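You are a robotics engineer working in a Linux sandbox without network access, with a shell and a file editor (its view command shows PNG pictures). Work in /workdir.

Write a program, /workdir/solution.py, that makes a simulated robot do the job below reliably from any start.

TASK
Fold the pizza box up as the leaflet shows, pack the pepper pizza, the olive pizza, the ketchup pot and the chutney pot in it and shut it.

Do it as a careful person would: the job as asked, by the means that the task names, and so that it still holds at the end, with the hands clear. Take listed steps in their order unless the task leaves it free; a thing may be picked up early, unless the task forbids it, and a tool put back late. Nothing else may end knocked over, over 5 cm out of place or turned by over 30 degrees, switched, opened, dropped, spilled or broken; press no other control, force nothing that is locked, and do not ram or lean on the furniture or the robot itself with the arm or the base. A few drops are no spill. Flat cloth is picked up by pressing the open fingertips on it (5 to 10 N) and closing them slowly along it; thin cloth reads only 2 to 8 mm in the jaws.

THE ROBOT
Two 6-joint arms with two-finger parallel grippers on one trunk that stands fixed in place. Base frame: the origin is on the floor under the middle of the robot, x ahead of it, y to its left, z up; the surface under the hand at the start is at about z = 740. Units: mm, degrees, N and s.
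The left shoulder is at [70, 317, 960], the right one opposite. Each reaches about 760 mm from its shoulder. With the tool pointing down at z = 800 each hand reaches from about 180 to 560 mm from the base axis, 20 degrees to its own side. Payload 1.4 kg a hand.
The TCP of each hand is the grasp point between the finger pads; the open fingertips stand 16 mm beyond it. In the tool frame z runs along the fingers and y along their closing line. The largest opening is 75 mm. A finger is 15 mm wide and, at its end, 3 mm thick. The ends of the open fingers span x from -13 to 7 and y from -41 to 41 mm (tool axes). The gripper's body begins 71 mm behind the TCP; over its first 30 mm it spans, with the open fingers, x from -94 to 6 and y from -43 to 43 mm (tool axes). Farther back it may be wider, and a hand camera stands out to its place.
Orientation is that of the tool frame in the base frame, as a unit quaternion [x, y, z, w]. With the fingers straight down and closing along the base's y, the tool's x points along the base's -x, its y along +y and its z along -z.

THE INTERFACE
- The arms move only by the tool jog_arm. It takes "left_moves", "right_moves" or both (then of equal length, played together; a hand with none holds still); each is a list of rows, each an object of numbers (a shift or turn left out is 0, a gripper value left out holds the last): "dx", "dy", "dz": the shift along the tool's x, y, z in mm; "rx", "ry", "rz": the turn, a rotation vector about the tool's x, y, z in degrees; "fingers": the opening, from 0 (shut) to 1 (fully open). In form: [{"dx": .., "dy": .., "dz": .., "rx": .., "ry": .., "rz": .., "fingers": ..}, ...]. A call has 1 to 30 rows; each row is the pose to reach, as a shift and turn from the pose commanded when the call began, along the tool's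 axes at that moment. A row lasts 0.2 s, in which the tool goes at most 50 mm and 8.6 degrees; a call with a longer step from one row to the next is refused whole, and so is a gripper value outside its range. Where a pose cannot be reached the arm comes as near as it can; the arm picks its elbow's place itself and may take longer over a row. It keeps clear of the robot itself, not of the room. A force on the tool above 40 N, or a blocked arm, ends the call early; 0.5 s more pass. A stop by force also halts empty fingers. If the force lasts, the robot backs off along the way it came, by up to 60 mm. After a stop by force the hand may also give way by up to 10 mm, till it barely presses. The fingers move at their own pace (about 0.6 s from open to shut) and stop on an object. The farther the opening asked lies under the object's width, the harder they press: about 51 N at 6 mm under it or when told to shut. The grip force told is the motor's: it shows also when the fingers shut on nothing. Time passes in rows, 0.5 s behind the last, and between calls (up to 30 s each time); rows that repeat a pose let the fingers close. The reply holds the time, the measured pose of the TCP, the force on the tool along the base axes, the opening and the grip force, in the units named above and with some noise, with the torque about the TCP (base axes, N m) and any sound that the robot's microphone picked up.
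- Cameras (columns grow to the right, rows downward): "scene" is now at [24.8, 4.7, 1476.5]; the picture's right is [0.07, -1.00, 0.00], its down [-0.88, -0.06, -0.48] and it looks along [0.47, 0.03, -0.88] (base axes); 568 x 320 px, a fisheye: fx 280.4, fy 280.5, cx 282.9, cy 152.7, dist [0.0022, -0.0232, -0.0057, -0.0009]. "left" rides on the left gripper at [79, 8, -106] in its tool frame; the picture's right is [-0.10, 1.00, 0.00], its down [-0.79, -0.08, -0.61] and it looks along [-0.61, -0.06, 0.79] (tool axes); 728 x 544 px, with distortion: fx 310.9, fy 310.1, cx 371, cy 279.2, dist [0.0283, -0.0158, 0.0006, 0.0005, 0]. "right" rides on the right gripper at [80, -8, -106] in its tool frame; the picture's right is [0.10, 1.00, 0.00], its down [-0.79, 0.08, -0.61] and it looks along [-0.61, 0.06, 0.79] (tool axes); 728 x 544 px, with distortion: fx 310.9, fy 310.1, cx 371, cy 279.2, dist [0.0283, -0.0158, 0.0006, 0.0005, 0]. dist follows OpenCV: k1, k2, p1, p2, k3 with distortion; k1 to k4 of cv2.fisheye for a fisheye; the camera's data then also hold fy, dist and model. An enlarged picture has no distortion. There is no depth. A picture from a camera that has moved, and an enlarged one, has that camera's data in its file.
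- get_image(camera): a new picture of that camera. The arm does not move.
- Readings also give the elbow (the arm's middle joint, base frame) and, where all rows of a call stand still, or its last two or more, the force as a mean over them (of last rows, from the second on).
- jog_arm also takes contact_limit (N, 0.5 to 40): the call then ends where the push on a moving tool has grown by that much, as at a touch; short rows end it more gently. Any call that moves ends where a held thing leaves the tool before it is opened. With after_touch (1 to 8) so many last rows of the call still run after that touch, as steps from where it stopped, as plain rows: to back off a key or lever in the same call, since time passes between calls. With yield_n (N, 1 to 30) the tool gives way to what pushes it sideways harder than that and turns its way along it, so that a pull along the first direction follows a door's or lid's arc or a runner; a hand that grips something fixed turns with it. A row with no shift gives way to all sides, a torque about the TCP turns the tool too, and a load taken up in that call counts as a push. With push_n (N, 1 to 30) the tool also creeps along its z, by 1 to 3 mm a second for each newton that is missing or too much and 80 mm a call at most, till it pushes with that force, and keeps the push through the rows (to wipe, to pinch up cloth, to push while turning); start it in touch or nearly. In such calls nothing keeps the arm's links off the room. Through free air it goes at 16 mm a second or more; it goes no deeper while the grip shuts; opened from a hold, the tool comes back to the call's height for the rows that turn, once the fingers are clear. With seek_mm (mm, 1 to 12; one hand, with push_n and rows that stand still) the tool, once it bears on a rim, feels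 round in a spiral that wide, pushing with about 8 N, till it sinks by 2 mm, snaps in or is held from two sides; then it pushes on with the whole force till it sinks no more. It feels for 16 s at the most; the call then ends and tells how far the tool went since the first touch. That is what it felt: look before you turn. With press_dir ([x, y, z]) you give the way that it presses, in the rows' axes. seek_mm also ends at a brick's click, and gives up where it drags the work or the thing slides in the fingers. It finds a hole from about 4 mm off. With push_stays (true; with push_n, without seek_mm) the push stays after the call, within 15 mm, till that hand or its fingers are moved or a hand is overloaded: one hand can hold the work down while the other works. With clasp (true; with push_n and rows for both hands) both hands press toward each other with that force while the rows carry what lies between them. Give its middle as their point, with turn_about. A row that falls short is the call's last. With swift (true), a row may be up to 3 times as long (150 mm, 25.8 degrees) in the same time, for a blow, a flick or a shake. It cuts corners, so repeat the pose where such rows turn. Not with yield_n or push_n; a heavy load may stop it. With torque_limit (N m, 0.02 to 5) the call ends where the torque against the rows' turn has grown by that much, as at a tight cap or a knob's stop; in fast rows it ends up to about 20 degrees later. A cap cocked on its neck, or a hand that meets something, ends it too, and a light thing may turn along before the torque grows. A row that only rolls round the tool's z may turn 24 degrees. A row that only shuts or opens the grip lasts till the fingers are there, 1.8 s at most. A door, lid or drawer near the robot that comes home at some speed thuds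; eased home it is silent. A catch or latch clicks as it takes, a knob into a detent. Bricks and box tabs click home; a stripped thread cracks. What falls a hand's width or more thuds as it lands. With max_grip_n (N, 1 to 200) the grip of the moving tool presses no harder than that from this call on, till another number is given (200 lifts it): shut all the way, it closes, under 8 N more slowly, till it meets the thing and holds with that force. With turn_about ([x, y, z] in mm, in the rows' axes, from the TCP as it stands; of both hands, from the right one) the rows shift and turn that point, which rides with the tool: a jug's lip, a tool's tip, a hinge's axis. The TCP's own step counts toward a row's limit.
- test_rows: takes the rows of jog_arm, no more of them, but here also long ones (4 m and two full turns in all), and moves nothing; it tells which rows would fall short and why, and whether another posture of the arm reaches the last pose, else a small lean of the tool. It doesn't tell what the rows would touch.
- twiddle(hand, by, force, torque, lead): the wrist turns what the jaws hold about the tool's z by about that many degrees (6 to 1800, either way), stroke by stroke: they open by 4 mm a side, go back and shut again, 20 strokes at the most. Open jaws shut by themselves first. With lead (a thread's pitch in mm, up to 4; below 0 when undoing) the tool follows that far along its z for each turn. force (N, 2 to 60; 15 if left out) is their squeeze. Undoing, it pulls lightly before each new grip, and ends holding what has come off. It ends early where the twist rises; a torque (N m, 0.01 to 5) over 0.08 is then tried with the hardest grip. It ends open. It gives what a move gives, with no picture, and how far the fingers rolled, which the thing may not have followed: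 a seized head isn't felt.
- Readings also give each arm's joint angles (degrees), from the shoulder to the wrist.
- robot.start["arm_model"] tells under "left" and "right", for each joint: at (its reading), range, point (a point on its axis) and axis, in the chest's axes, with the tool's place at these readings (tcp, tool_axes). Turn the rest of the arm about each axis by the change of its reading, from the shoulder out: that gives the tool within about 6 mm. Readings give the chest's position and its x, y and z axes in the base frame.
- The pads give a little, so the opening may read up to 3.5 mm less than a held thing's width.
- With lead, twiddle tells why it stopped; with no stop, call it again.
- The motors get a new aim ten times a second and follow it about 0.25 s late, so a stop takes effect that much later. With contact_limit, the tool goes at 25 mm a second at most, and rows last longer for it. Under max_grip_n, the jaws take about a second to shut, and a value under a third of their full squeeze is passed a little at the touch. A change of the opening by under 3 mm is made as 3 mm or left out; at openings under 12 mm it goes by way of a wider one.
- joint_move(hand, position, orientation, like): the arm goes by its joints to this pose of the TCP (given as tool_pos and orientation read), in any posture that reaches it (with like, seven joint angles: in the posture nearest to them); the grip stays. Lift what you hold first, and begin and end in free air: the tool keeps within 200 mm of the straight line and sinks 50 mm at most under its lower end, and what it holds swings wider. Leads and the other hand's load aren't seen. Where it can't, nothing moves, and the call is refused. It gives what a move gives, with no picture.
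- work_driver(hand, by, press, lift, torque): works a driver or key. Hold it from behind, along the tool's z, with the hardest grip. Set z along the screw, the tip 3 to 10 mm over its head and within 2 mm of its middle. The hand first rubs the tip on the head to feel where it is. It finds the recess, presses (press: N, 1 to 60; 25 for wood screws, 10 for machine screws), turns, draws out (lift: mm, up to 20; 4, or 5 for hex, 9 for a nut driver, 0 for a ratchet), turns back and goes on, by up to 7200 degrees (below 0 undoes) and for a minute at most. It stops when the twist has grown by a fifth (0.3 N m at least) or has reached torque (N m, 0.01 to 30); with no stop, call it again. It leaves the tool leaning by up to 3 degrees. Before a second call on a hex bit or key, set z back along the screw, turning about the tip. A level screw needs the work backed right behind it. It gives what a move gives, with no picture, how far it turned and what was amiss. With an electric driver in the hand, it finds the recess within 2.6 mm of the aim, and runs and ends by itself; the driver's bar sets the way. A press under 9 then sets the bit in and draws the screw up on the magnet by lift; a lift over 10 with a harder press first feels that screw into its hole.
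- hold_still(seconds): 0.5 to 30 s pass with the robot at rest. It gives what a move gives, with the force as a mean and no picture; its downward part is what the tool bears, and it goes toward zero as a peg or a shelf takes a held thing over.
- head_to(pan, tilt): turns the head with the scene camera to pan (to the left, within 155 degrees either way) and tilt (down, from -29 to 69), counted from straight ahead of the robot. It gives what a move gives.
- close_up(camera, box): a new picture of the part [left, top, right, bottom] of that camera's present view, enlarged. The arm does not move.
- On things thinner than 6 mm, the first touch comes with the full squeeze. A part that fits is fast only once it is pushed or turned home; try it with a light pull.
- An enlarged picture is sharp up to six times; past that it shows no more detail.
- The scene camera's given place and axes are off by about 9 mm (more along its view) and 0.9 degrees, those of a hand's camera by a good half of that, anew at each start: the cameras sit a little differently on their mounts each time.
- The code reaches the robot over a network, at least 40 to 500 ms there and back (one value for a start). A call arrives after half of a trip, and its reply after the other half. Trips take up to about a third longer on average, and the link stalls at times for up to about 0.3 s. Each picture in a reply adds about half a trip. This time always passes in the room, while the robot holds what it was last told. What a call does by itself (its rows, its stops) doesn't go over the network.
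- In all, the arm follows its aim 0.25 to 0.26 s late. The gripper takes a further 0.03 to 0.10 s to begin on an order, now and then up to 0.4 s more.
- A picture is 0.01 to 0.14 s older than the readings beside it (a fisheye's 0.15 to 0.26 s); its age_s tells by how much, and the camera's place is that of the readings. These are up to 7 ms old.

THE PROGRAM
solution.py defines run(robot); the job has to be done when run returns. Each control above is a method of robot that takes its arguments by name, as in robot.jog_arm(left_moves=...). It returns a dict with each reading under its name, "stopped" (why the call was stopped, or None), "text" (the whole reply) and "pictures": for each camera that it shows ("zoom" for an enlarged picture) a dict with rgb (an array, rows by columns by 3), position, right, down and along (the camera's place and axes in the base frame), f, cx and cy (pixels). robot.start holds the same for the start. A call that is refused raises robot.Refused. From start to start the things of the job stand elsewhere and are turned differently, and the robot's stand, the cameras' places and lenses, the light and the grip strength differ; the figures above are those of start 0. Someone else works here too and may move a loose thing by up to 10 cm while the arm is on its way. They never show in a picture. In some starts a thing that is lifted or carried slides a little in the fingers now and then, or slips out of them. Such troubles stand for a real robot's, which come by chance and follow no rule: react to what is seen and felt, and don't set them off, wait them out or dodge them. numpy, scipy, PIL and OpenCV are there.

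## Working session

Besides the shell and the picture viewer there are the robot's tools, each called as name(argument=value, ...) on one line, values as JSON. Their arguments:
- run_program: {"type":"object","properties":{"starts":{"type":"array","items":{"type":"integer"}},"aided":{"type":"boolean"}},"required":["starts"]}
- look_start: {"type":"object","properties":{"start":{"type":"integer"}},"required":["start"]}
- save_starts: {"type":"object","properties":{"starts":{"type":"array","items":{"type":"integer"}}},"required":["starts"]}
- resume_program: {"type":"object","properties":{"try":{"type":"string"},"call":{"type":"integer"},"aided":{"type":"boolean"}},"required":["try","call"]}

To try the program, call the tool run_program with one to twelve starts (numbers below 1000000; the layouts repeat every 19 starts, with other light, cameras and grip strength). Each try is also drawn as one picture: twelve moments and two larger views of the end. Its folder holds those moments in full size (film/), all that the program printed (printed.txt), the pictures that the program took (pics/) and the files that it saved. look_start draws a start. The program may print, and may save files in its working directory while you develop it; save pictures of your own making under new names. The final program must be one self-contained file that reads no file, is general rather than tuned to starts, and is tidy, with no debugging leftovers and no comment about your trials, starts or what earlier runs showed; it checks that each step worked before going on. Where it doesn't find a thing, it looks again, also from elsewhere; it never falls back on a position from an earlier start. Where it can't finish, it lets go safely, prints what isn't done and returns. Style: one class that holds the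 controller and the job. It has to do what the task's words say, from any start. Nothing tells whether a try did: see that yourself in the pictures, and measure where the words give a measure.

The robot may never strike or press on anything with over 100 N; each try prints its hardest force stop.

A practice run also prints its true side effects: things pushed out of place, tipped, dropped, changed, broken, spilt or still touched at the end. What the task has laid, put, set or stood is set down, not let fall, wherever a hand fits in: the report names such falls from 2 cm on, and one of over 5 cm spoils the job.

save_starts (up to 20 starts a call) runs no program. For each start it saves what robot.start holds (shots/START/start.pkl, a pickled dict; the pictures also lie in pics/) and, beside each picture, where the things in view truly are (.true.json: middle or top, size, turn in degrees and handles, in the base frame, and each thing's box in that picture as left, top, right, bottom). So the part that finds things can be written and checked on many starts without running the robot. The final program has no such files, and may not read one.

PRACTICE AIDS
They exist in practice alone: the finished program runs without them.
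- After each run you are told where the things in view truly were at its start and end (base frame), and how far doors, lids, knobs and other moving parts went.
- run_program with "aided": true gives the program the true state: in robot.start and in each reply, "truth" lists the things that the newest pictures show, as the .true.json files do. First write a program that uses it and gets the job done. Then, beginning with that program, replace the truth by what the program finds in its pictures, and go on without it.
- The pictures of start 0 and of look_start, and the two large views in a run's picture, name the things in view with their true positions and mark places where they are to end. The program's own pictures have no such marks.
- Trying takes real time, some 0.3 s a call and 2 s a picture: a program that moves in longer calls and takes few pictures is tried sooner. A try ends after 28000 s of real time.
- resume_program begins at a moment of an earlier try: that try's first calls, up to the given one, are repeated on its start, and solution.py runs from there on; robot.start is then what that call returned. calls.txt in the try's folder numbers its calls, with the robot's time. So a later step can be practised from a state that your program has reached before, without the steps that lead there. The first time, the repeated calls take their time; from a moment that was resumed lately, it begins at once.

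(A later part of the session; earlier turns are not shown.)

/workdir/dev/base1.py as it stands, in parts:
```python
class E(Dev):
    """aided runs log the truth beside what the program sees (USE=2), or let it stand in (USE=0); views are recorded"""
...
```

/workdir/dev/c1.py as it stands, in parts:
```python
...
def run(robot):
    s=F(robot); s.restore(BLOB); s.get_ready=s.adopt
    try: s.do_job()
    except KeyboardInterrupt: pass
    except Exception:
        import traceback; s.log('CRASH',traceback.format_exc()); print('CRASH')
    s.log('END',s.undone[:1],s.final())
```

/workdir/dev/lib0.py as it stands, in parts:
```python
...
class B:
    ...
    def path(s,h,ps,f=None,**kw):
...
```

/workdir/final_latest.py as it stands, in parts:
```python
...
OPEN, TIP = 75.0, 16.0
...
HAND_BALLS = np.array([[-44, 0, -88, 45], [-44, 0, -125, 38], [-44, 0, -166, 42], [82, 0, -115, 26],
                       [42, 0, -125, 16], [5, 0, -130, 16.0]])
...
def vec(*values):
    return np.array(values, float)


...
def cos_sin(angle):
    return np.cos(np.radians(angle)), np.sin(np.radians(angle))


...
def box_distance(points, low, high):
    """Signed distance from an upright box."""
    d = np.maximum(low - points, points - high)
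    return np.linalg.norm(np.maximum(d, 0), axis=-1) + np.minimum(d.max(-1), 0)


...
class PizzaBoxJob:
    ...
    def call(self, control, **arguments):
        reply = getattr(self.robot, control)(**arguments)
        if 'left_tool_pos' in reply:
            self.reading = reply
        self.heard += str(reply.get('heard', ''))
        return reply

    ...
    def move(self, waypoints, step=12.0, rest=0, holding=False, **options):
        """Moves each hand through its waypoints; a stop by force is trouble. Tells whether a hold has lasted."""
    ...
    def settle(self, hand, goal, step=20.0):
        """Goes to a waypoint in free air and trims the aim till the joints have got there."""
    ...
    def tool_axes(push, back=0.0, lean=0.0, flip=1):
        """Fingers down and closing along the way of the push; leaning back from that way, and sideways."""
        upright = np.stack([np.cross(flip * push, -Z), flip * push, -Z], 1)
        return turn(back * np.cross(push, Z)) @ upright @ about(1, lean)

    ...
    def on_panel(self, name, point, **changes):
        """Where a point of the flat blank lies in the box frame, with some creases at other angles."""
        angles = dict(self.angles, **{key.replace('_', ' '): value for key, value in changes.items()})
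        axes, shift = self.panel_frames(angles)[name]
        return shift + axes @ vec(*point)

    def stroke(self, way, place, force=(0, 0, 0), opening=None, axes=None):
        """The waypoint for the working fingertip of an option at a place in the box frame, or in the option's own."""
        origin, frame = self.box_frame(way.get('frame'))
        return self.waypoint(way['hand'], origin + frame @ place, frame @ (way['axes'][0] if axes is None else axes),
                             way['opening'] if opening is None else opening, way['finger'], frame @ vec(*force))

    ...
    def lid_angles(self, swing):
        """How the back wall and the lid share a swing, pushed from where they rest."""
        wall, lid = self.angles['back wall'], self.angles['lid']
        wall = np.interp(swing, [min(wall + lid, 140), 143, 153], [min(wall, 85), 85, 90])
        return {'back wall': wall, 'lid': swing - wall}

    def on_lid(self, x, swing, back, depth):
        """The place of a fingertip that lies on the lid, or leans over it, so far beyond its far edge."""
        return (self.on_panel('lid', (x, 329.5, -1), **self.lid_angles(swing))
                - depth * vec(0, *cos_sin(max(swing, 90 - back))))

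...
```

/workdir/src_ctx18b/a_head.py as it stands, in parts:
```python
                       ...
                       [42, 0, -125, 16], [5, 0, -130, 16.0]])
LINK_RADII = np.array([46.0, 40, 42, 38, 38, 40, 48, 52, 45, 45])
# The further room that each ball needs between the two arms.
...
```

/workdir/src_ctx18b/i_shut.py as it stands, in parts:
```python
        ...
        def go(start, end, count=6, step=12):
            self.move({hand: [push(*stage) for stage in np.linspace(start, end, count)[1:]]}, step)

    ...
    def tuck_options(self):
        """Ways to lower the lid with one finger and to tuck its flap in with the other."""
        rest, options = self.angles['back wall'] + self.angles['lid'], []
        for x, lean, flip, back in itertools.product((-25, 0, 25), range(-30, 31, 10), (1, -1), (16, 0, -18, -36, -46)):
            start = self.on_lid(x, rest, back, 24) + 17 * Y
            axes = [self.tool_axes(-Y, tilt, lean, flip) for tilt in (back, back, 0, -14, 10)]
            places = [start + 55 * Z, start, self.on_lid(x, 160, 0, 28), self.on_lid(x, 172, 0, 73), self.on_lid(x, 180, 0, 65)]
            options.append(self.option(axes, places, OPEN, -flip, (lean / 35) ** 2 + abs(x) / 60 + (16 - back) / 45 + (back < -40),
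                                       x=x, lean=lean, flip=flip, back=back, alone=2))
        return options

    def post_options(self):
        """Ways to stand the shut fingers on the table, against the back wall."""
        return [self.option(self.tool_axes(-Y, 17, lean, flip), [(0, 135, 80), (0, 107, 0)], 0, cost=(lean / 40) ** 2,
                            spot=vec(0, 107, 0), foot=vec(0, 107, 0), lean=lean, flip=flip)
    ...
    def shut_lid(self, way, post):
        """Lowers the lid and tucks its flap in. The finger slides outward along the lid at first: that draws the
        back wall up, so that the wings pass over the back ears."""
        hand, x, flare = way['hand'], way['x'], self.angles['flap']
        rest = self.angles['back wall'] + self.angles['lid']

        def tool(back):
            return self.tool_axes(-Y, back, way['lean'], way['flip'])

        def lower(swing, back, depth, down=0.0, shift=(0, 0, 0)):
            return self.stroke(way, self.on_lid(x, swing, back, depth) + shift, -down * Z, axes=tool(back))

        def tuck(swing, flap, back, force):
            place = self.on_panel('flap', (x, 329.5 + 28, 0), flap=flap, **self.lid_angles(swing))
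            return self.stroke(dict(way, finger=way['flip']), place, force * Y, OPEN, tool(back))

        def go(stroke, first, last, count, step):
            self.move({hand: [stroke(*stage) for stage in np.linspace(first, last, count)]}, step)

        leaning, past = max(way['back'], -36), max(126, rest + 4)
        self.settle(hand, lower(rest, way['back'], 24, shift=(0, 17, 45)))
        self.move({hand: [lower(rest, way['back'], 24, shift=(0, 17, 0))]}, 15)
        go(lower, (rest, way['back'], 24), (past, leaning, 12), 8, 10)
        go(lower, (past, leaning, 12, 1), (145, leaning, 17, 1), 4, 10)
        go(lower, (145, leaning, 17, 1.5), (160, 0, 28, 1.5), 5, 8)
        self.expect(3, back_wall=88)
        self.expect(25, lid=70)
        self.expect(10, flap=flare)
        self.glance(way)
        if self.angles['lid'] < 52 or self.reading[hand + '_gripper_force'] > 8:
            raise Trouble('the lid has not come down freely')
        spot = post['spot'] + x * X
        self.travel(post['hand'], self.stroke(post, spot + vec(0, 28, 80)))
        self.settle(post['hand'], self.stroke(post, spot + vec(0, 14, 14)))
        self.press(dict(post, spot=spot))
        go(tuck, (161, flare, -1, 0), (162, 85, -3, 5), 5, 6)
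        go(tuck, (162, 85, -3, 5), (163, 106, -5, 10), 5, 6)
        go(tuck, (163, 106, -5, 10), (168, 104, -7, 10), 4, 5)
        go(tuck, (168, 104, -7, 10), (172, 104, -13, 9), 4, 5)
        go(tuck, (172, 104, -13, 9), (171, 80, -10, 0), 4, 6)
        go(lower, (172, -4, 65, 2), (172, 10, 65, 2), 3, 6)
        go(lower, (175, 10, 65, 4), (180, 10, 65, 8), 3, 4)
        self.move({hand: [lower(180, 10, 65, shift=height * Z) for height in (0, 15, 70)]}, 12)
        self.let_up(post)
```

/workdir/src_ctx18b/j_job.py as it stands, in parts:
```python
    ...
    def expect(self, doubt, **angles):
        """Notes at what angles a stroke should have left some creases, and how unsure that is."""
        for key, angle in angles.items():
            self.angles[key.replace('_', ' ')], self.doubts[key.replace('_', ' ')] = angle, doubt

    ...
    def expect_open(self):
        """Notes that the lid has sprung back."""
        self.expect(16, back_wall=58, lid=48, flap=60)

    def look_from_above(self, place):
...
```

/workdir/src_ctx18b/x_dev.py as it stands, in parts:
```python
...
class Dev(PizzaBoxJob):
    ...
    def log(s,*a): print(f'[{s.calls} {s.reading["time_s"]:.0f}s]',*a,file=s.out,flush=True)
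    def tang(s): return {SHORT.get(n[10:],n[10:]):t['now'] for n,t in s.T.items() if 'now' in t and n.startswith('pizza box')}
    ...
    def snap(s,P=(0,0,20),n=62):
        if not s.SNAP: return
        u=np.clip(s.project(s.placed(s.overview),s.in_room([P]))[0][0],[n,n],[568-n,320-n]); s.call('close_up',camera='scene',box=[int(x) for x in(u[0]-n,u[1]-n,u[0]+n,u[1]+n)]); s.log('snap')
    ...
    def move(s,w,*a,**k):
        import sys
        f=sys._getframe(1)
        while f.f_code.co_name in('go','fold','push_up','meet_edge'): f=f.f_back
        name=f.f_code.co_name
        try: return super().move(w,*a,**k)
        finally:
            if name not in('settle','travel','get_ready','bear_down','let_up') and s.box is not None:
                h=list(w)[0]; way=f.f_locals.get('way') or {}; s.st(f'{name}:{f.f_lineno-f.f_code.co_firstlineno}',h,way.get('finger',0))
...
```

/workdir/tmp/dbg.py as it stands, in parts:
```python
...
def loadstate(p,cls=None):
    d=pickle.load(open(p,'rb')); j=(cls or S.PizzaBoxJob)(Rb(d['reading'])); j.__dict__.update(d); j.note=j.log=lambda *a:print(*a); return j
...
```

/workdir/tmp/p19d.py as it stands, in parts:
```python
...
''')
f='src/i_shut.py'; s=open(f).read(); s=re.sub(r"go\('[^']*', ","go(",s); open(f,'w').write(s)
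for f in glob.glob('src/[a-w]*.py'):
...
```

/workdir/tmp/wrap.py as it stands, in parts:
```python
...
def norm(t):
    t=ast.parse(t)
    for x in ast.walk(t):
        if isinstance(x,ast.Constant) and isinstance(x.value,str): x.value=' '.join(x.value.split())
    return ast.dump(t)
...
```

View /workdir/tmp/t.png

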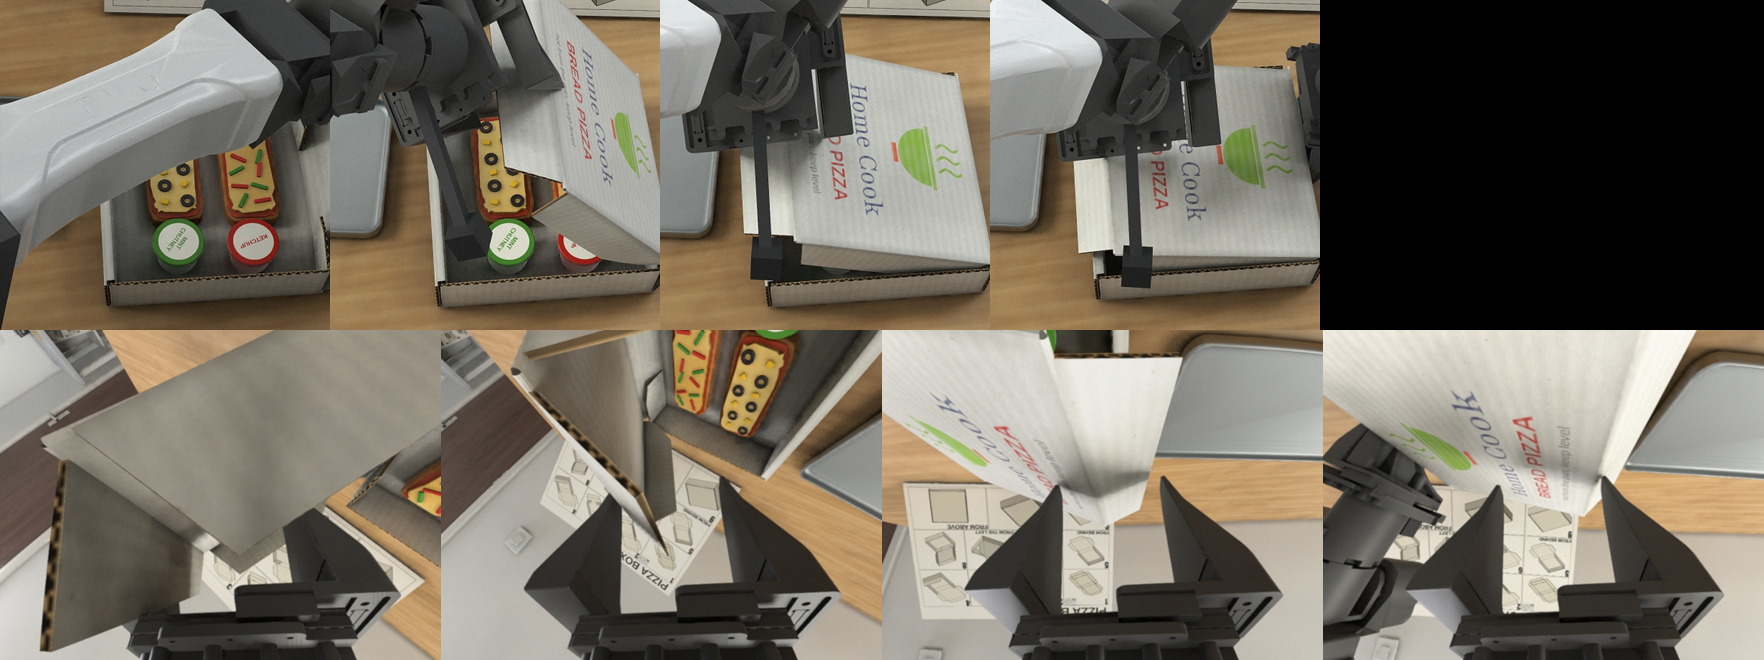

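```bash
cd /workdir && cat src/d_plan.py | sed -n 1,175p
```

```text
    # ---------------------------------------------------------------- choosing hands and postures

    @staticmethod
    def tool_axes(push, back=0.0, lean=0.0, flip=1):
        """Fingers down and closing along the way of the push; leaning back from that way, and sideways."""
        upright = np.stack([np.cross(flip * push, -Z), flip * push, -Z], 1)
        return turn(back * np.cross(push, Z)) @ upright @ about(1, lean)

    @staticmethod
    def option(axes, places, opening, finger=0, cost=0.0, **more):
        """One way to do a step: the places that a fingertip passes in the box frame, with the tool's axes."""
        places = np.array(places, float)
        axes = np.broadcast_to(axes, (len(places), 3, 3))
        return dict(axes=axes, tcp=places - axes @ vec(0, finger * opening / 2, TIP), opening=opening,
                    finger=finger, cost=cost, **more)

    def clear_of_card(self, options, angles, skip, wanted=8.0):
        """The options in which the hand keeps off the panels that it isn't meant to touch."""
        balls = self.hand_balls(options[0]['opening'])
        middles = np.array([o['tcp'][:, None] + balls[:, :3] @ o['axes'].transpose(0, 2, 1) for o in options])
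        distance = (self.card_distance(middles, angles, skip) - balls[:, 3]).min((1, 2))
        return [dict(o, cost=o['cost'] + max(wanted - d, 0) / wanted) for o, d in zip(options, distance) if d > 0]

    @staticmethod
    def tightness(room, least, ample):
        """The cost of having little room."""
        return np.where(room > least, 5 * np.maximum((ample - room) / (ample - least), 0) ** 3, np.inf)

    def postures(self, hand, options, boxes):
        """The joint angles at each stage of each option, with the box at each of these places."""
        origin, frame = self.box_frame(boxes)
        frame = frame[:, None, None]
        tcp = origin[:, None, None] + apply(frame, [o['tcp'] for o in options])
        return self.solve(hand, tcp, frame @ np.array([o['axes'] for o in options]))

    def rate(self, hand, options, boxes, avoid=None):
        """The cost of each option for a hand, with the box at each of these places."""
        if len(boxes) > 1 and len(boxes) * len(options) * len(options[0]['tcp']) > 8000:
            return np.concatenate([self.rate(hand, options, half, avoid) for half in np.array_split(boxes, 2)])
        q = self.postures(hand, options, boxes)
        margin = self.joint_margin(hand, q).min(-1)
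        usable = (margin > 1) & (abs(np.diff(q[..., 5])).max(-1, initial=0) < 150)
        middles, radii = self.arm_balls(hand, q[usable], options[0]['opening'])
        room = np.full(margin.shape, -1.0)
        avoid = self.loose_things() if avoid is None else avoid
        near = self.things_distance(middles, [name for name in self.things if name not in avoid]) + 8
        guarded = box_distance(self.arm_balls(hand, q[usable] - self.offsets[hand], options[0]['opening'])[0], *PLATFORM) - 14
        room[usable] = (np.minimum(self.room_distance(middles), np.minimum(near, guarded)) - radii).min((-1, -2))
        cost = [o['cost'] for o in options] + self.tightness(margin, 1, 15) + self.tightness(room, 4, 26)
        for posture in [posture for arm, posture in self.shunned if arm == hand]:
            cost = cost + np.maximum(1.2 - abs(q - posture).max(-1).min(-1) / 16, 0)
        if 'foot' in options[0]:
            origin, frame = self.box_frame(boxes[:, None])
            feet = origin + apply(frame, [o['foot'] for o in options])
            cost = cost + self.tightness(self.table_room(feet), 6, 25)
        return cost

    def choose(self, works, holds, boxes, fares, hands=HANDS):
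        """The cheapest place for the box, with an option for the working hand and one for the other."""
        best = (np.inf, self.box, None, None)
        for hand in hands:
            work_cost = self.rate(hand, works, boxes)
            order = np.argsort(work_cost.min(1) + fares)[:np.isfinite(work_cost.min(1)).sum()]
            if len(order) == 0:
                continue
            order = order[np.unique(np.int32(np.linspace(0, 1, 90) ** 2 * (len(order) - 1)))]
            if holds is None:
                n, i = order[0], work_cost[order[0]].argmin()
                best = min(best, (fares[n] + work_cost[n, i], boxes[n], dict(works[i], hand=hand), None), key=lambda plan: plan[0])
                continue
            hold_cost = self.rate(OTHER[hand], holds, boxes[order])
            bound = work_cost[order].min(1) + hold_cost.min(1) + fares[order]
            for m in np.argsort(bound):
                if bound[m] >= best[0]:
                    break
                n = order[m]
                i, j = (np.argsort(cost)[:min(most, np.isfinite(cost).sum())] for cost, most in ((work_cost[n], 24), (hold_cost[m], 70)))
                holding = self.arm_balls(OTHER[hand], self.postures(OTHER[hand], [holds[k] for k in j], boxes[[n]])[0, :, -1], holds[0]['opening'])
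                stages = self.postures(hand, [works[k] for k in i], boxes[[n]])[0, :, works[0].get('alone', 0):].transpose(1, 0, 2)
                gap = np.min([self.gap(self.arm_balls(hand, q[:, None], works[0]['opening']), holding) for q in stages], 0)
                total = fares[n] + work_cost[n, i][:, None] + hold_cost[m, j] + self.tightness(gap, 18, 60)
                a, b = np.unravel_index(total.argmin(), total.shape)
                if total[a, b] < best[0]:
                    best = (total[a, b], boxes[n], dict(works[i[a]], hand=hand), dict(holds[j[b]], hand=OTHER[hand]))
        return best

    def hold_options(self, spots, angles):
        """Ways to press the base on the table with the shut fingers."""
        options = []
        tilts = [(0, 0)] + list(itertools.product((20, 36), range(0, 360, 45)))
        for spot, (tilt, toward), roll in itertools.product(spots, tilts, range(0, 360, 60)):
            axes = turn(tilt * vec(*cos_sin(toward), 0)) @ about(2, roll) @ np.diag([-1.0, 1, -1])
            options.append(self.option(axes, [vec(*spot[:2], CARD + 60), vec(*spot[:2], CARD)], 0, cost=spot[2] + (tilt / 50) ** 2, spot=vec(*spot[:2], CARD), foot=vec(*spot[:2], 0)))
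        return self.clear_of_card(options, angles, ['base'] + [name for name in angles if self.lies_flat(name, angles)])

    def lies_flat(self, name, angles):
        return name == 'base' or (abs(angles[name]) < 8 and self.lies_flat(PANELS[name][0], angles))
```

```bash
cd /workdir && cat tmp/dbg.py | head -40; grep -h "plan shut the lid" runs/09[01]_start*/log.txt runs/08*_start*/log.txt | sed -E 's/.*plan shut the lid ([lr])\{([^}]*)\}.*/\1 \2/' | sort | uniq -c | sort -rn | head -40; sed -n '/def hand_balls/,/^$/p;/def waypoint/,/^$/p;/def spring/,/^$/p' src/b_arm.py
```

```text
import sys,pickle,numpy as np,cv2,os,io
sys.path.insert(0,'/workdir'); import solution as S
from util import sheet
from solution import *
class Rb:
    Refused=Exception
    def __init__(s,r): s.start=r
def loadstate(p,cls=None):
    d=pickle.load(open(p,'rb')); j=(cls or S.PizzaBoxJob)(Rb(d['reading'])); j.__dict__.update(d); j.note=j.log=lambda *a:print(*a); return j
def top(j,boxes=(),arms=(),k=.32):
    im=np.full((int(1150*k),int(1700*k),3),255,np.uint8)
    def px(P): P=np.asarray(P); return np.int32(np.stack([(850-P[...,1])*k,(1000-P[...,0])*k],-1))
    def line(P,c): cv2.polylines(im,[px(P)],True,c,1,cv2.LINE_AA)
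    def rect(pose,h): o,a=j.box_frame(np.array(pose,float)); return o+np.c_[np.array(h)*[[1,1],[-1,1],[-1,-1],[1,-1]],[0]*4]@a.T
    line(rect(*j.table),(0,100,200)); line(rect((23,0,0),(144,395)),(0,0,0))
    for n,p in j.things.items(): line(rect(p,np.array(SIZES[n.split()[-1]][:2])/2),(0,150,0))
    for n,(o,yaw,lo,hi,lean) in j.obstacles.items(): line(o+np.array([[lo[0],lo[1],0],[hi[0],lo[1],0],[hi[0],hi[1],0],[lo[0],hi[1],0]])@about(2,yaw).T,(255,0,255))
    for b,c in zip([j.box,*boxes],[(255,0,0),(0,0,255),(0,150,150)]*9):
        o,a=j.box_frame(np.array(b,float))
        for n,(ax,sh) in j.panel_frames(j.angles).items(): ol=np.array(PANELS[n][3]); line(o+(sh+np.c_[ol,[0]*len(ol)]@ax.T)@a.T,c)
    for h,q,w in arms:
        for m,r in zip(*j.arm_balls(h,q,w)): cv2.circle(im,tuple(px(m).tolist()),int(r*k),(90,90,90),1)
    return im
      3 l 'x': 0, 'lean': -10, 'flip': 1, 'back': -36
      2 l 'x': 0, 'lean': -20, 'flip': 1, 'back': -36
      2 l 'x': 0, 'lean': -20, 'flip': 1, 'back': -18
      1 l 'x': 0, 'lean': -30, 'flip': 1, 'back': -36
      1 l 'x': 0, 'lean': -20, 'flip': 1, 'back': 0
      1 l 'x': 0, 'lean': -10, 'flip': 1, 'back': -18
      1 [997 2023s] plan shut the lid 1.89 l{'x': 0, 'lean': -30, 'flip': 1, 'back': -36} r{'spot': [0.0, 107.0, 0.0], 'lean': 0, 'flip': 1} box [376.2 -98.5 165.4] cpu 220
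      1 [997 1924s] plan shut the lid 1.47 l{'x': 0, 'lean': -10, 'flip': 1, 'back': -36} r{'spot': [0.0, 107.0, 0.0], 'lean': -10, 'flip': 1} box [369.4 -44.2 190.8] cpu 216
      1 [973 1679s] plan shut the lid 1.48 l{'x': 0, 'lean': -20, 'flip': 1, 'back': -36} r{'spot': [0.0, 107.0, 0.0], 'lean': 0, 'flip': 1} box [398.7 -69.4 164.8] cpu 139
      1 [963 2063s] plan shut the lid 1.24 l{'x': 0, 'lean': 10, 'flip': -1, 'back': -36} r{'spot': [0.0, 107.0, 0.0], 'lean': 0, 'flip': 1} box [ 374.6 -122.6  193.4] cpu 209
      1 [941 1826s] plan shut the lid 1.03 l{'x': 0, 'lean': -10, 'flip': 1, 'back': -18} r{'spot': [0.0, 107.0, 0.0], 'lean': 0, 'flip': 1} box [412.5 119.5 171.8] cpu 146
      1 [931 2118s] plan shut the lid 1.08 l{'x': 0, 'lean': -20, 'flip': 1, 'back': -18} r{'spot': [0.0, 107.0, 0.0], 'lean': 0, 'flip': 1} box [422.3  52.7 172. ] cpu 153
      1 [904 1726s] plan shut the lid 1.37 l{'x': 0, 'lean': -10, 'flip': 1, 'back': -36} r{'spot': [0.0, 107.0, 0.0], 'lean': 0, 'flip': 1} box [364.2 -57.8 171.3] cpu 159
      1 [866 1796s] plan shut the lid 1.33 l{'x': 0, 'lean': -10, 'flip': 1, 'back': -36} r{'spot': [0.0, 107.0, 0.0], 'lean': 0, 'flip': 1} box [347.4 -29.9 176.6] cpu 132
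      1 [1765 3596s] plan shut the lid 2.67 l{'x': 25, 'lean': -30, 'flip': 1, 'back': -36} r{'spot': [0.0, 107.0, 0.0], 'lean': 0, 'flip': 1} box [ 397.1 -158.2  179.9] cpu 388
      1 [1699 3450s] plan shut the lid 1.8 l{'x': 0, 'lean': 20, 'flip': -1, 'back': -18} r{'spot': [0.0, 107.0, 0.0], 'lean': 10, 'flip': 1} box [373.6 -38.1 197.3] cpu 357
      1 [1649 3359s] plan shut the lid 1.93 l{'x': 0, 'lean': -10, 'flip': 1, 'back': -36} r{'spot': [0.0, 107.0, 0.0], 'lean': -20, 'flip': 1} box [384.7 -85.3 195.2] cpu 343
      1 [1600 3007s] plan shut the lid 1.48 l{'x': 0, 'lean': -20, 'flip': 1, 'back': -36} r{'spot': [0.0, 107.0, 0.0], 'lean': 0, 'flip': 1} box [407.7 -31.2 158.2] cpu 235
      1 [1587 3224s] plan shut the lid 1.95 l{'x': 0, 'lean': 10, 'flip': 1, 'back': -36} r{'spot': [0.0, 107.0, 0.0], 'lean': -20, 'flip': 1} box [393.9 -96.5 229.8] cpu 324
      1 [1576 2604s] plan shut the lid 0.92 l{'x': 0, 'lean': -10, 'flip': 1, 'back': -18} r{'spot': [0.0, 107.0, 0.0], 'lean': 10, 'flip': 1} box [385.2  94.7 180.7] cpu 295
      1 [1528 3099s] plan shut the lid 1.62 l{'x': 0, 'lean': 0, 'flip': 1, 'back': -36} r{'spot': [0.0, 107.0, 0.0], 'lean': -20, 'flip': 1} box [387.6 -59.2 214.2] cpu 306
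      1 [1525 3091s] plan shut the lid 2.46 l{'x': 25, 'lean': -30, 'flip': 1, 'back': -36} r{'spot': [0.0, 107.0, 0.0], 'lean': 0, 'flip': 1} box [ 414.8 -131.9  161.9] cpu 54
      1 [1519 2750s] plan shut the lid 1.08 l{'x': 0, 'lean': -20, 'flip': 1, 'back': -18} r{'spot': [0.0, 107.0, 0.0], 'lean': 0, 'flip': 1} box [381.1  16.2 173.5] cpu 154
      1 [1477 2964s] plan shut the lid 1.89 l{'x': 0, 'lean': -30, 'flip': 1, 'back': -36} r{'spot': [0.0, 107.0, 0.0], 'lean': 0, 'flip': 1} box [424.6 -78.8 164.9] cpu 30
      1 [1475 2976s] plan shut the lid 1.35 l{'x': 0, 'lean': 10, 'flip': -1, 'back': -36} r{'spot': [0.0, 107.0, 0.0], 'lean': 0, 'flip': 1} box [385.4 -52.5 201.5] cpu 290
      1 [1460 2916s] plan shut the lid 2.17 l{'x': 25, 'lean': 10, 'flip': -1, 'back': -36} r{'spot': [0.0, 107.0, 0.0], 'lean': 0, 'flip': 1} box [371.  -86.5 188.9] cpu 6
      1 [1444 2879s] plan shut the lid 3.12 l{'x': 0, 'lean': -30, 'flip': 1, 'back': -46} r{'spot': [0.0, 107.0, 0.0], 'lean': 0, 'flip': 1} box [ 410.2 -122.4  171.4] cpu 11
      1 [1442 2879s] plan shut the lid 3.12 l{'x': 0, 'lean': -30, 'flip': 1, 'back': -46} r{'spot': [0.0, 107.0, 0.0], 'lean': 0, 'flip': 1} box [ 410.5 -122.4  171.4] cpu 273
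      1 [1364 2292s] plan shut the lid 1.09 l{'x': 0, 'lean': -30, 'flip': 1, 'back': 0} r{'spot': [0.0, 107.0, 0.0], 'lean': 0, 'flip': 1} box [446.2 116.1 165.4] cpu 248
      1 [1315 2340s] plan shut the lid 0.75 l{'x': 0, 'lean': -20, 'flip': 1, 'back': 0} r{'spot': [0.0, 107.0, 0.0], 'lean': 10, 'flip': 1} box [481.6 153.4 159.4] cpu 233
      1 [1254 2142s] plan shut the lid 1.49 l{'x': 0, 'lean': -20, 'flip': 1, 'back': -36} r{'spot': [0.0, 107.0, 0.0], 'lean': 0, 'flip': 1} box [372.  -92.1 164.8] cpu 178
      1 [1199 2132s] plan shut the lid 0.9 l{'x': 0, 'lean': -10, 'flip': 1, 'back': -18} r{'spot': [0.0, 107.0, 0.0], 'lean': 10, 'flip': 1} box [376.1  97.6 174.4] cpu 241
      1 [1188 2251s] plan shut the lid 1.55 l{'x': 0, 'lean': -20, 'flip': 1, 'back': -36} r{'spot': [0.0, 107.0, 0.0], 'lean': 0, 'flip': 1} box [369.3 -95.7 167.7] cpu 235
      1 [1156 2628s] plan shut the lid 2.41 l{'x': 25, 'lean': -30, 'flip': 1, 'back': -36} r{'spot': [0.0, 107.0, 0.0], 'lean': 0, 'flip': 1} box [ 388.7 -101.5  183.5] cpu 190
      1 [1134 2465s] plan shut the lid 1.08 l{'x': 0, 'lean': -20, 'flip': 1, 'back': -18} r{'spot': [0.0, 107.0, 0.0], 'lean': 0, 'flip': 1} box [406.2  55.  171.3] cpu 213
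      1 [1108 1928s] plan shut the lid 1.48 l{'x': 0, 'lean': -20, 'flip': 1, 'back': -36} r{'spot': [0.0, 107.0, 0.0], 'lean': 0, 'flip': 1} box [388.4 -41.4 161. ] cpu 176
      1 [1092 1897s] plan shut the lid 1.3 l{'x': 0, 'lean': -10, 'flip': 1, 'back': -36} r{'spot': [0.0, 107.0, 0.0], 'lean': 10, 'flip': 1} box [384.5 -50.2 160.5] cpu 174
      1 [1078 2305s] plan shut the lid 1.87 l{'x': 0, 'lean': -20, 'flip': 1, 'back': -36} r{'spot': [0.0, 107.0, 0.0], 'lean': -10, 'flip': 1} box [ 370.3 -106.3  169.4] cpu 275
      1 [1075 2155s] plan shut the lid 6.17 l{'x': 25, 'lean': 30, 'flip': -1, 'back': -36} r{'spot': [0.0, 107.0, 0.0], 'lean': 0, 'flip': 1} box [ 373.4 -142.8  178.8] cpu 184
      1 [1074 1963s] plan shut the lid 0.99 l{'x': 0, 'lean': -10, 'flip': 1, 'back': -18} r{'spot': [0.0, 107.0, 0.0], 'lean': 10, 'flip': 1} box [324.8  96.2 180.3] cpu 175
    def spring(self, hand, q, point, force):
        """How far the soft joints must be aimed past q for a point of the tool to push with this force."""
        position, axes, _ = self.chain(hand, q + np.vstack([np.zeros(6), 0.01 * np.eye(6)]))
        moved = position + axes @ point
        torque = (moved[1:] - moved[0]) @ force / np.radians(0.01) / 1000
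        return np.clip(np.degrees(torque / STIFFNESS), -9.5, 9.5)

    def waypoint(self, hand, place, axes, opening=None, finger=0, force=(0, 0, 0)):
        """Joint angles and opening that put a fingertip (-1, 1, or 0 for between them) at a place, pushing."""
        opening = self.opening[hand] if opening is None else opening
        point = vec(0, finger * opening / 2, TIP)
        q = self.solve(hand, place - axes @ point, axes)
        return np.r_[q + self.spring(hand, q, point, vec(*force)), opening]

    def hand_balls(opening):
        fingers = FINGER_BALLS + [0, opening / 2, 0, 0]
        return np.vstack([fingers, fingers * [1, -1, 1, 1], HAND_BALLS])
```

```bash
cd /workdir && cat > tmp/room.py <<'EOF'
import sys; sys.path.insert(0,'/workdir/tmp')
from dbg import *
j=loadstate('/workdir/runs/098_start101/state_39_find_the_blank.pkl')
np.set_printoptions(precision=0,suppress=True,linewidth=200)
def room(back,lean,flip,rest,F,depth,new):
    j.angles.update({'back wall':rest[0],'lid':rest[1],'flap':F}); r=sum(rest); out=[]
    leaning,past=max(back,-36),max(126,r+4)
    for t,sh in ((0,17),(0,0),(.15,0),(.3,0),(.5,0)):
        sw,b,d=np.array([r,back,depth])*(1-t)+t*np.array([past,leaning,12])
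        ax=j.tool_axes(-Y,b,lean,flip)
        shift=sh*(vec(0,*cos_sin(-min(b,0))) if new else Y)
        tcp=j.on_lid(0,sw,b,d)+shift-ax@vec(0,-flip*OPEN/2,TIP)
        tips=np.array([j.on_panel('flap',(x,371.4,1.5),**j.lid_angles(sw)) for x in np.linspace(-80,80,33)])
        p=(tips-tcp)@ax
        out.append(min(box_distance(p,vec(-94,-43,-110),vec(6,43,-71)).min(),(np.linalg.norm(p[:,None]-HAND_BALLS[3:,:3],axis=-1)-HAND_BALLS[3:,3]).min()))
    return min(out)
for rest,F in (((42,33),58),((60,54),35)):
  for depth,new in ((24,0),(24,1),(18,1)):
    print(rest,F,depth,new)
    for back in (0,-18,-36,-46): print('  ',back,np.array([room(back,l,1,rest,F,depth,new) for l in range(-30,31,10)]))
EOF
python tmp/room.py
```

```text
(42, 33) 58 24 0
   0 [17. 24. 29. 32. 19.  8. -1.]
   -18 [  4.  11.  16.  18.   6.  -5. -12.]
   -36 [ -3.   2.   7.   9.  -3. -13. -19.]
   -46 [ -5.  -0.   4.   7.  -6. -16. -16.]
(42, 33) 58 24 1
   0 [17. 24. 29. 32. 19.  8. -1.]
   -18 [ 9. 16. 21. 24. 11.  0. -8.]
   -36 [  5.  12.  17.  19.   7.  -4. -11.]
   -46 [  5.  12.  17.  19.   6.  -4. -12.]
(42, 33) 58 18 1
   0 [23. 30. 35. 38. 25. 13.  4.]
   -18 [15. 22. 27. 30. 17.  6. -3.]
   -36 [11. 18. 23. 25. 13.  2. -6.]
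   -46 [10. 18. 23. 25. 12.  1. -7.]
(60, 54) 35 24 0
   0 [30. 37. 42. 45. 31. 20. 10.]
   -18 [12. 19. 24. 27. 14.  3. -5.]
   -36 [  1.   7.  12.  14.   1.  -9. -16.]
   -46 [ -3.   2.   7.   9.  -4. -14. -18.]
(60, 54) 35 24 1
   0 [30. 37. 42. 45. 31. 20. 10.]
   -18 [17. 24. 29. 32. 19.  8. -1.]
   -36 [ 9. 17. 22. 24. 11.  0. -8.]
   -46 [  7.  14.  19.  21.   8.  -2. -10.]
(60, 54) 35 18 1
   0 [35. 43. 48. 50. 37. 25. 15.]
   -18 [23. 30. 35. 38. 25. 13.  4.]
   -36 [15. 23. 28. 30. 17.  6. -2.]
   -46 [13. 20. 25. 27. 14.  3. -5.]
```

```bash
cd /workdir && cp -r src src_ctx19 && python - <<'EOF'
import re
p='src/i_shut.py'; s=open(p).read()
s=s.replace('''        rest, options = self.angles['back wall'] + self.angles['lid'], []
        for x, lean, flip, back in itertools.product((-25, 0, 25), range(-30, 31, 10), (1, -1), (16, 0, -18, -36, -46)):
            start = self.on_lid(x, rest, back, 24) + 17 * Y
            axes = [self.tool_axes(-Y, tilt, lean, flip) for tilt in (back, back, 0, -14, 10)]
            places = [start + 55 * Z, start, self.on_lid(x, 160, 0, 28), self.on_lid(x, 172, 0, 73), self.on_lid(x, 180, 0, 65)]
            options.append(self.option(axes, places, OPEN, -flip, (lean / 35) ** 2 + abs(x) / 60 + (16 - back) / 45 + (back < -40),
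                                       x=x, lean=lean, flip=flip, back=back, alone=2))
        return options
''','''        rest, options = self.angles['back wall'] + self.angles['lid'], []
        edge = np.array([self.on_panel('flap', (x, 371.4, 0)) for x in range(-80, 81, 10)])
        for x, lean, flip, back in itertools.product((-25, 0, 25), range(-30, 31, 10), (1, -1), (16, 0, -18, -36, -46)):
            start = self.on_lid(x, rest, back, 21) + 17 * vec(0, *cos_sin(max(-back, 0)))
            axes = [self.tool_axes(-Y, tilt, lean, flip) for tilt in (back, back, 0, -18, -14, 10)]
            places = [start + 55 * Z, start, *[self.on_lid(x, swing, 0, depth) for swing, depth in ((160, 28), (157, 60), (172, 73), (180, 65))]]
            option = self.option(axes, places, OPEN, -flip, (lean / 35) ** 2 + abs(x) / 60 + (16 - back) / 45 + (back < -40),
                                 x=x, lean=lean, flip=flip, back=back, start=start, alone=2)
            option['cost'] += max(10 - box_distance((edge - option['tcp'][1]) @ axes[1], *PALM).min(), 0) / 10
            options.append(option)
        return options
''')
s=s.replace('''        hand, x, flare = way['hand'], way['x'], self.angles['flap']
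        rest = self.angles['back wall'] + self.angles['lid']
''','''        hand, x, rest = way['hand'], way['x'], self.angles['back wall'] + self.angles['lid']
''')
s=s.replace('''        def tuck(swing, flap, back, force):
''','''        def curl(flap, force, off):
            place = self.on_panel('flap', (x, 371.4, 0), flap=flap, **self.lid_angles(157)) - vec(0, off, 9)
            back = 23 - np.degrees(np.arcsin((42 * cos_sin(flap)[1] + 8) / OPEN))
            return self.stroke(dict(way, finger=way['flip']), place, force * Y, OPEN, tool(back))

        def tuck(swing, flap, back, force):
''')
s=s.replace('''        self.settle(hand, lower(rest, way['back'], 24, shift=(0, 17, 45)))
        self.move({hand: [lower(rest, way['back'], 24, shift=(0, 17, 0))]}, 15)
        go(lower, (rest, way['back'], 24), (past, leaning, 12), 8, 10)
''','''        behind = 17 * vec(0, *cos_sin(max(-way['back'], 0)))
        self.settle(hand, lower(rest, way['back'], 21, shift=behind + 45 * Z))
        self.move({hand: [lower(rest, way['back'], 21, shift=behind)]}, 15)
        go(lower, (rest, way['back'], 21), (past, leaning, 12), 8, 10)
''')
s=s.replace("        self.expect(10, flap=flare)\n","        self.expect(16, flap=self.angles['flap'] - 5)\n")
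s=s.replace('''        go(tuck, (161, flare, -1, 0), (162, 85, -3, 5), 5, 6)
''','''        flare = np.clip(self.angles['flap'], 20, 60)
        go(curl, (flare, 0, 12), (flare, 0, 0), 3, 6)
        go(curl, (flare, 3, 0), (85, 11, 0), 6, 6)
        go(curl, (90, 11, 0), (122, 11, 0), 5, 6)
        self.call('hold_still', seconds=4)
        go(curl, (110, 6, 0), (58, 0, 3), 6, 8)
        go(tuck, (158, 52, -6, 0), (162, 85, -3, 5), 6, 6)
''')
s=s.replace(", back=back, start=start, alone=2",", back=back, alone=2")
open(p,'w').write(s)
p='src/a_head.py'; s=open(p).read()
s=s.replace("LINK_RADII =","PALM = np.array([[-94.0, -43, -110], [6, 43, -71]])\nLINK_RADII =",1)
open(p,'w').write(s)
p='src/j_job.py'; s=open(p).read()
s=s.replace("        self.expect(16, back_wall=58, lid=48, flap=60)\n","        self.expect(16, back_wall=58, lid=48)\n        self.expect(22, flap=42)\n")
open(p,'w').write(s)
EOF
./mk.sh dev/c1.py runs/098_start101/state_39_find_the_blank.pkl
```

```text
(no output)
```

resume_program(try="097_start101", call=1132, aided=true)

```text
start 101: the program ran to its end; ended at 2133 s after 85 calls; force stops 1, the hardest at 44 N; side effects: none; picture: runs/100_start101/film.png
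truly, at the start (base frame, mm): pizza box middle [341.0, -292.0, 741.0], turned 178.0 degrees; pepper pizza middle [463.0, 51.0, 755.0], turned 167.0 degrees; pizza box inside top [341.0, -294.0, 743.0], turned 178.0 degrees; olive pizza middle [480.0, 136.0, 755.0], turned 171.0 degrees; ketchup pot middle [538.0, 235.0, 760.0], turned 169.0 degrees; chutney pot middle [463.0, 249.0, 760.0], turned 169.0 degrees; pizza box front wall middle [344.0, -171.0, 741.0], turned to -0.0 degrees (shut 90.0, open 0.0); pizza box wall top middle [345.0, -142.0, 741.0], turned to -0.0 degrees (shut 90.0, open 0.0); pizza box inner wall middle [346.0, -114.0, 741.0], turned to 0.0 degrees (shut 90.0, open 0.0); pizza box left front ear middle [471.0, -173.0, 741.0], turned to -0.0 degrees (shut 90.0, open 0.0); pizza box right front ear middle [218.0, -166.0, 741.0], turned to -0.0 degrees (shut 90.0, open 0.0); pizza box left side middle [467.0, -296.0, 741.0], turned to 0.0 degrees (shut 90.0, open 0.0); pizza box right side middle [214.0, -289.0, 741.0], turned to 0.0 degrees (shut 90.0, open 0.0); blue t-shirt middle [463.0, 499.0, 772.0], its own corners (two of the hem, then the upper outer ends) [[384.0, 495.0, 741.0], [456.0, 503.0, 741.0], [512.0, 401.0, 741.0], [408.0, 576.0, 741.0]], the middle of its top edge [547.0, 477.0, 745.0], 20% lying open; pizza box back wall middle [337.0, -414.0, 741.0], turned to -0.0 degrees (shut 90.0, open 0.0); pizza box left back ear middle [464.0, -417.0, 741.0], turned to 0.0 degrees (shut 90.0, open 0.0)
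truly, at the end (base frame, mm): pizza box middle [401.0, -99.0, 741.0], turned 177.0 degrees; pepper pizza middle [422.0, -146.0, 754.0], turned 177.0 degrees; pizza box inside top [401.0, -101.0, 743.0], turned 177.0 degrees; olive pizza middle [428.0, -75.0, 754.0], turned 179.0 degrees; ketchup pot middle [335.0, -136.0, 759.0], turned 109.0 degrees; chutney pot middle [341.0, -70.0, 759.0], turned 138.0 degrees; pizza box right lid wing middle [299.0, -204.0, 874.0], turned to 91.6 degrees (shut 90.0, open 0.0); blue t-shirt middle [463.0, 499.0, 772.0], its own corners (two of the hem, then the upper outer ends) [[384.0, 495.0, 741.0], [456.0, 503.0, 741.0], [512.0, 401.0, 741.0], [408.0, 576.0, 741.0]], the middle of its top edge [547.0, 477.0, 745.0], 20% lying open; pizza box lid flap middle [395.0, -210.0, 969.0], turned to 71.5 degrees (shut 90.0, open 0.0); pizza box lid middle [394.0, -229.0, 871.0], turned to 40.7 degrees (shut 90.0, open 0.0)
truly, parts that move: pizza box front wall turns from 90 (shut) to 0 (open) degrees: -0 at the start, -0 to 89.5 on the way, 89.5 at the end; pizza box wall top turns from 90 (shut) to 0 (open) degrees: -0 at the start, -0 to 80.4 on the way, 80.4 at the end; pizza box inner wall turns from 90 (shut) to 0 (open) degrees: 0 at the start, 0 to 98.6 on the way, 98.6 at the end; pizza box left front ear turns from 90 (shut) to 0 (open) degrees: -0 at the start, -0 to -0 on the way, -0 at the end; pizza box right front ear turns from 90 (shut) to 0 (open) degrees: -0 at the start, -0 to 89.6 on the way, 89.6 at the end; pizza box left side turns from 90 (shut) to 0 (open) degrees: 0 at the start, 0 to 90.8 on the way, 90.8 at the end; pizza box right side turns from 90 (shut) to 0 (open) degrees: 0 at the start, 0 to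 90.2 on the way, 90.2 at the end; pizza box back wall turns from 90 (shut) to 0 (open) degrees: -0 at the start, -0 to 90.5 on the way, 55.6 at the end
shut the lid: the arm was stopped: stopped in row 3 (left hand): the force on the tool passed its limit at 44 N (the readings are from after the stop); the commanded pose is now the measured one
```

```bash
cd /workdir && tmp/g 100_start101 0 200 . 200 | grep -v -e "now box[^=]*$" -e " fit . scene" | sed 's/post \[.*//' 
```

```text
44 ADOPT RBE=86 L=32 RW=94 F=56 box[402 -128 175] {'pepper pizza': ([-23.8, 42.1, 0 ]), 'olive pizza': ([-27.5, -29.5, 1 ]), 'ketchup pot': ([62.1, 35.6, -70 ]), 'chutney pot': ([57.8, -30.1, -39 ])}
45 MISS 5 scene 30 [3.9 -0.2 1.7 -0.1] {'BW': 16, 'L': 11, 'F': 0, 'RBE': 0, 'RW': 0, 'LBE': 7, 'LW': 0} {'L': (32, 43)} 51
46 MISS 6 scene 100 [5.1 0.9 2.3 -0 ] {'BW': 17, 'L': 11, 'F': 0, 'RBE': 1, 'RW': 1, 'LBE': -1, 'LW': 1} {'L': (32, 43)} 55
46 LOOKED adopt RBE=86 L=32 RW=94 F=56 box[402 -128 175] SEEN FW90 WT84 IW96 BW42 L36 F52 RS90 RFE90 RBE85 RW91 LS90 LFE90 LBE10 LW4
46 plan shut the lid l{'x': 0, 'lean': -30, 'flip': 1, 'back': -46} r{'spot': [0.0, 107.0, 0.0], 'lean': 0, 'flip': 1} box [399.7 -124.1 176.2]
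50 MISS 7 left 11.0 [10.5 -1.1 0.1 0.1] {'BW': -3, 'L': 3} {} 68
57 UNSETTLED left [0.9 -2.8 -8.3] q [58.1 58.9 36.4 33.1 92.9 66.5] lack [0.1 -0.1 -0.7 -0.5 -0.1 -0.2] trim [-0.1 0.1 -0.1 0.4 -0.2 -0.1] F [8.2 -14.7 1.3]
58 shut_lid:26 l [1.3 201.1 197 ] F [-7.6 13.6 0.1] w 74.5 g 0.1 WT=80 LS=89 RS=89 BW=44 LBE=86 LW=98 box[402 -128 175]
58 other [3 147.7 145.1] 
61 shut_lid:27 l [1.1 10.6 183.5] F [-6.2 6.3 -0.7] w 74.5 g 0.2 FW=90 IW=99 RFE=90 L=48 F=49 box[402 -128 175]
61 other [2.4 -50.2 140.4] 
64 shut_lid:28 l [3.3 -38 140.8] F [-3 3.4 0.4] w 74.5 g 0.6 L=56 box[402 -128 175]
64 other [5.1 -99 98.1] 
67 shut_lid:29 l [0.3 -41.9 108.7] F [5.4 -7.9 0.1] w 74.9 g 0.1 L=68 box[402 -128 175]
67 other [0.3 -116.7 105.8] 
70 fit 8 left 11.0 [3.2 3 0.5 -1.5] {'L': 3, 'F': 0} {} 67
76 touch_down:4 r [-0.9 107.3 1.6] F [-0.1 0.3 3.8] w 0.0 g 0.1 BW=90 LBE=90 RBE=90 box[402 -128 175]
77 touch_down:4 r [-1 106.8 0.6] F [1.4 2.5 9 ] w 0.0 g 0.1 box[402 -128 175]
78 press:6 r [-1.2 108.7 -1.2] F [-3.8 1 19.5] w 0.0 g 0.1 box[402 -128 175]
80 shut_lid:41 l [0.7 -38.9 106.9] F [5.4 -6.7 0.8] w 74.5 g 0.1 L=70 box[402 -128 175]
80 other [0.3 -112.6 96 ] 
83 shut_lid:42 l [-1.1 9.8 124.8] F [1.8 -3.6 3.8] w 74.9 g 0.5 BW=85 L=64 F=96 box[402 -129 175]
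83 other [-4.1 -57.1 91.2] 
86 shut_lid:43 l [1.2 42.1 121.7] F [9.5 -23.6 20.3] w 74.9 g 2.5 BW=82 L=52 F=110 box[402 -129 175]
86 other [-3 -26.9 92.9] 
90 shut_lid:45 l [-4 -11.3 123.1] F [-0.6 0.4 2.9] w 74.9 g 2.4 BW=90 L=48 F=80 box[405 -102 178]
90 other [-4.4 -81.6 97.1] 
93 shut_lid:46 l [-13.1 27.9 122.3] F [6 -10.8 20.8] w 74.9 g 2.1 BW=75 L=58 F=102 box[413 -115 179]
93 other [-14.5 -44.7 103.9] 
96 shut_lid:47 l [-16.8 37.3 121.5] F [1.4 -10 19.4] w 74.9 g 2.8 F=120 box[416 -123 180]
96 other [-18.9 -34.7 100.9] 
99 shut_lid:48 l [-17.2 37.8 116.2] F [4.5 -11.2 27 ] w 74.9 g 1.6 BW=77 LW=100 F=131 box[416 -123 180]
99 other [-20 -33.1 92.2] 
101 now RW=92 box[416 -123 180]
102 shut_lid:49 l [-16.6 38.6 117.8] F [4.1 -11.3 26 ] w 74.9 g 2.3 BW=79 L=60 box[416 -124 180]
102 other [-20.7 -28.5 84.7] 
104 now RBE=92 LW=101 box[417 -125 180]
105 shut_lid:50 l [-17.3 25.4 108.2] F [3.2 -5 12.5] w 75.2 g 2.3 BW=81 F=125 box[417 -126 180]
105 other [-20.2 -43.7 78.8] 
108 shut_lid:51 l [-14.3 40.5 112.2] F [7.8 -13.8 32.7] w 75.2 g 2.4 BW=75 RBE=89 L=52 F=129 box[414 -122 -178]
108 other [-17.2 -34.2 104.5] 
111 STOPPED  3 (left hand): the force on the tool passed its limit a [([-5.8, 8.8, 13.2], ([-21.2, 9.4, 123.6]))]
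111 shut_lid:52 l [-19.7 46.6 128.6] F [6.3 -8.5 13.2] w 75.2 g 2.6 box[414 -122 -178]
111 other [-22.7 -27.9 118.6] 
113 TROUBLE Trouble('the arm was stopped:  3 (left hand): the force on the tool passed its limit at 44 N (the readings are from after the stop)')
121 route cpu right 1.6 [-23.2 118 ] [6.6 31.5 100.7 46.5 81.8 9.8] [-75 0 95 85 90 0]
124 tray seen scene 0.38 [6 -4]
124 LOOKED shut the lid FW=90 WT=80 IW=99 RFE=90 LS=91 RS=90 BW=56 LBE=88 RBE=88 L=41 LW=102 RW=92 F=72 box[401 -99 177] SEEN FW90 WT84 IW96 BW50 L40 F73 RS90 RFE90 RBE85 RW91 LS90 LFE90 LBE10 LW4
124 END ['shut the lid'] FW=90 WT=80 IW=99 RFE=90 LS=91 RS=90 BW=56 LBE=88 RBE=88 L=41 LW=102 RW=92 F=72 box[401 -99 177]
```

```bash
cd /workdir && python - <<'EOF'
p='src/i_shut.py'; s=open(p).read()
s=s.replace("""**self.lid_angles(157)) - vec(0, off, 9)
            back = 23 - np.degrees(np.arcsin((42 * cos_sin(flap)[1] + 8) / OPEN))
            return self.stroke(dict(way, finger=way['flip']), place, force * Y, OPEN, tool(back))
""","""**self.lid_angles(160)) - vec(0, off, 8)
            back = 21 - np.degrees(np.arcsin((42 * cos_sin(flap)[1] + 7) / OPEN))
            return self.stroke(dict(way, finger=way['flip']), place, force * vec(0, 1, -1), OPEN, tool(back))
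""")
s=s.replace("""        go(curl, (flare, 3, 0), (85, 11, 0), 6, 6)
        go(curl, (90, 11, 0), (122, 11, 0), 5, 6)
        self.call('hold_still', seconds=4)
        go(curl, (110, 6, 0), (58, 0, 3), 6, 8)
        go(tuck, (158, 52, -6, 0), (162, 85, -3, 5), 6, 6)
""","""        go(curl, (flare, 2, 0), (80, 4, 0), 6, 6)
        go(curl, (85, 4, 0), (112, 4, 0), 5, 6)
        self.call('hold_still', seconds=6)
        go(curl, (100, 3, 0), (58, 0, 3), 6, 8)
        go(tuck, (160, 52, -6, 0), (162, 85, -3, 5), 6, 6)
""").replace("(157, 60)","(160, 60)")
open(p,'w').write(s)
EOF
cat > dev/c2.py <<'EOF'
class G(F):
    def move(s,w,*a,**k):
        import sys
        f=sys._getframe(1)
        if f.f_code.co_name=='go' and f.f_locals['count']==8:
            h=list(w)[0]
            for row in w[h]:
                E.move(s,{h:[row]},*a,**k); s.call('get_image',camera=h); s.snap((0,100,160),50); s.log('   step',s.tang()['flap'],s.tang()['lid'],s.tang()['back wall'])
            return
        return super().move(w,*a,**k)
EOF
sed -n '/^def run/,$p' dev/c1.py | sed 's/s=F(robot)/s=G(robot)/' >> dev/c2.py; (sed '/^def run/,$d' dev/c1.py; cat dev/c2.py) > dev/c3.py; sed -i "s/while f.f_code.co_name in('go','fold','push_up','meet_edge')/while f.f_code.co_name in('go','move','fold','push_up','meet_edge')/" src/x_dev.py
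./mk.sh dev/c3.py runs/098_start101/state_39_find_the_blank.pkl
```

```text
(no output)
```

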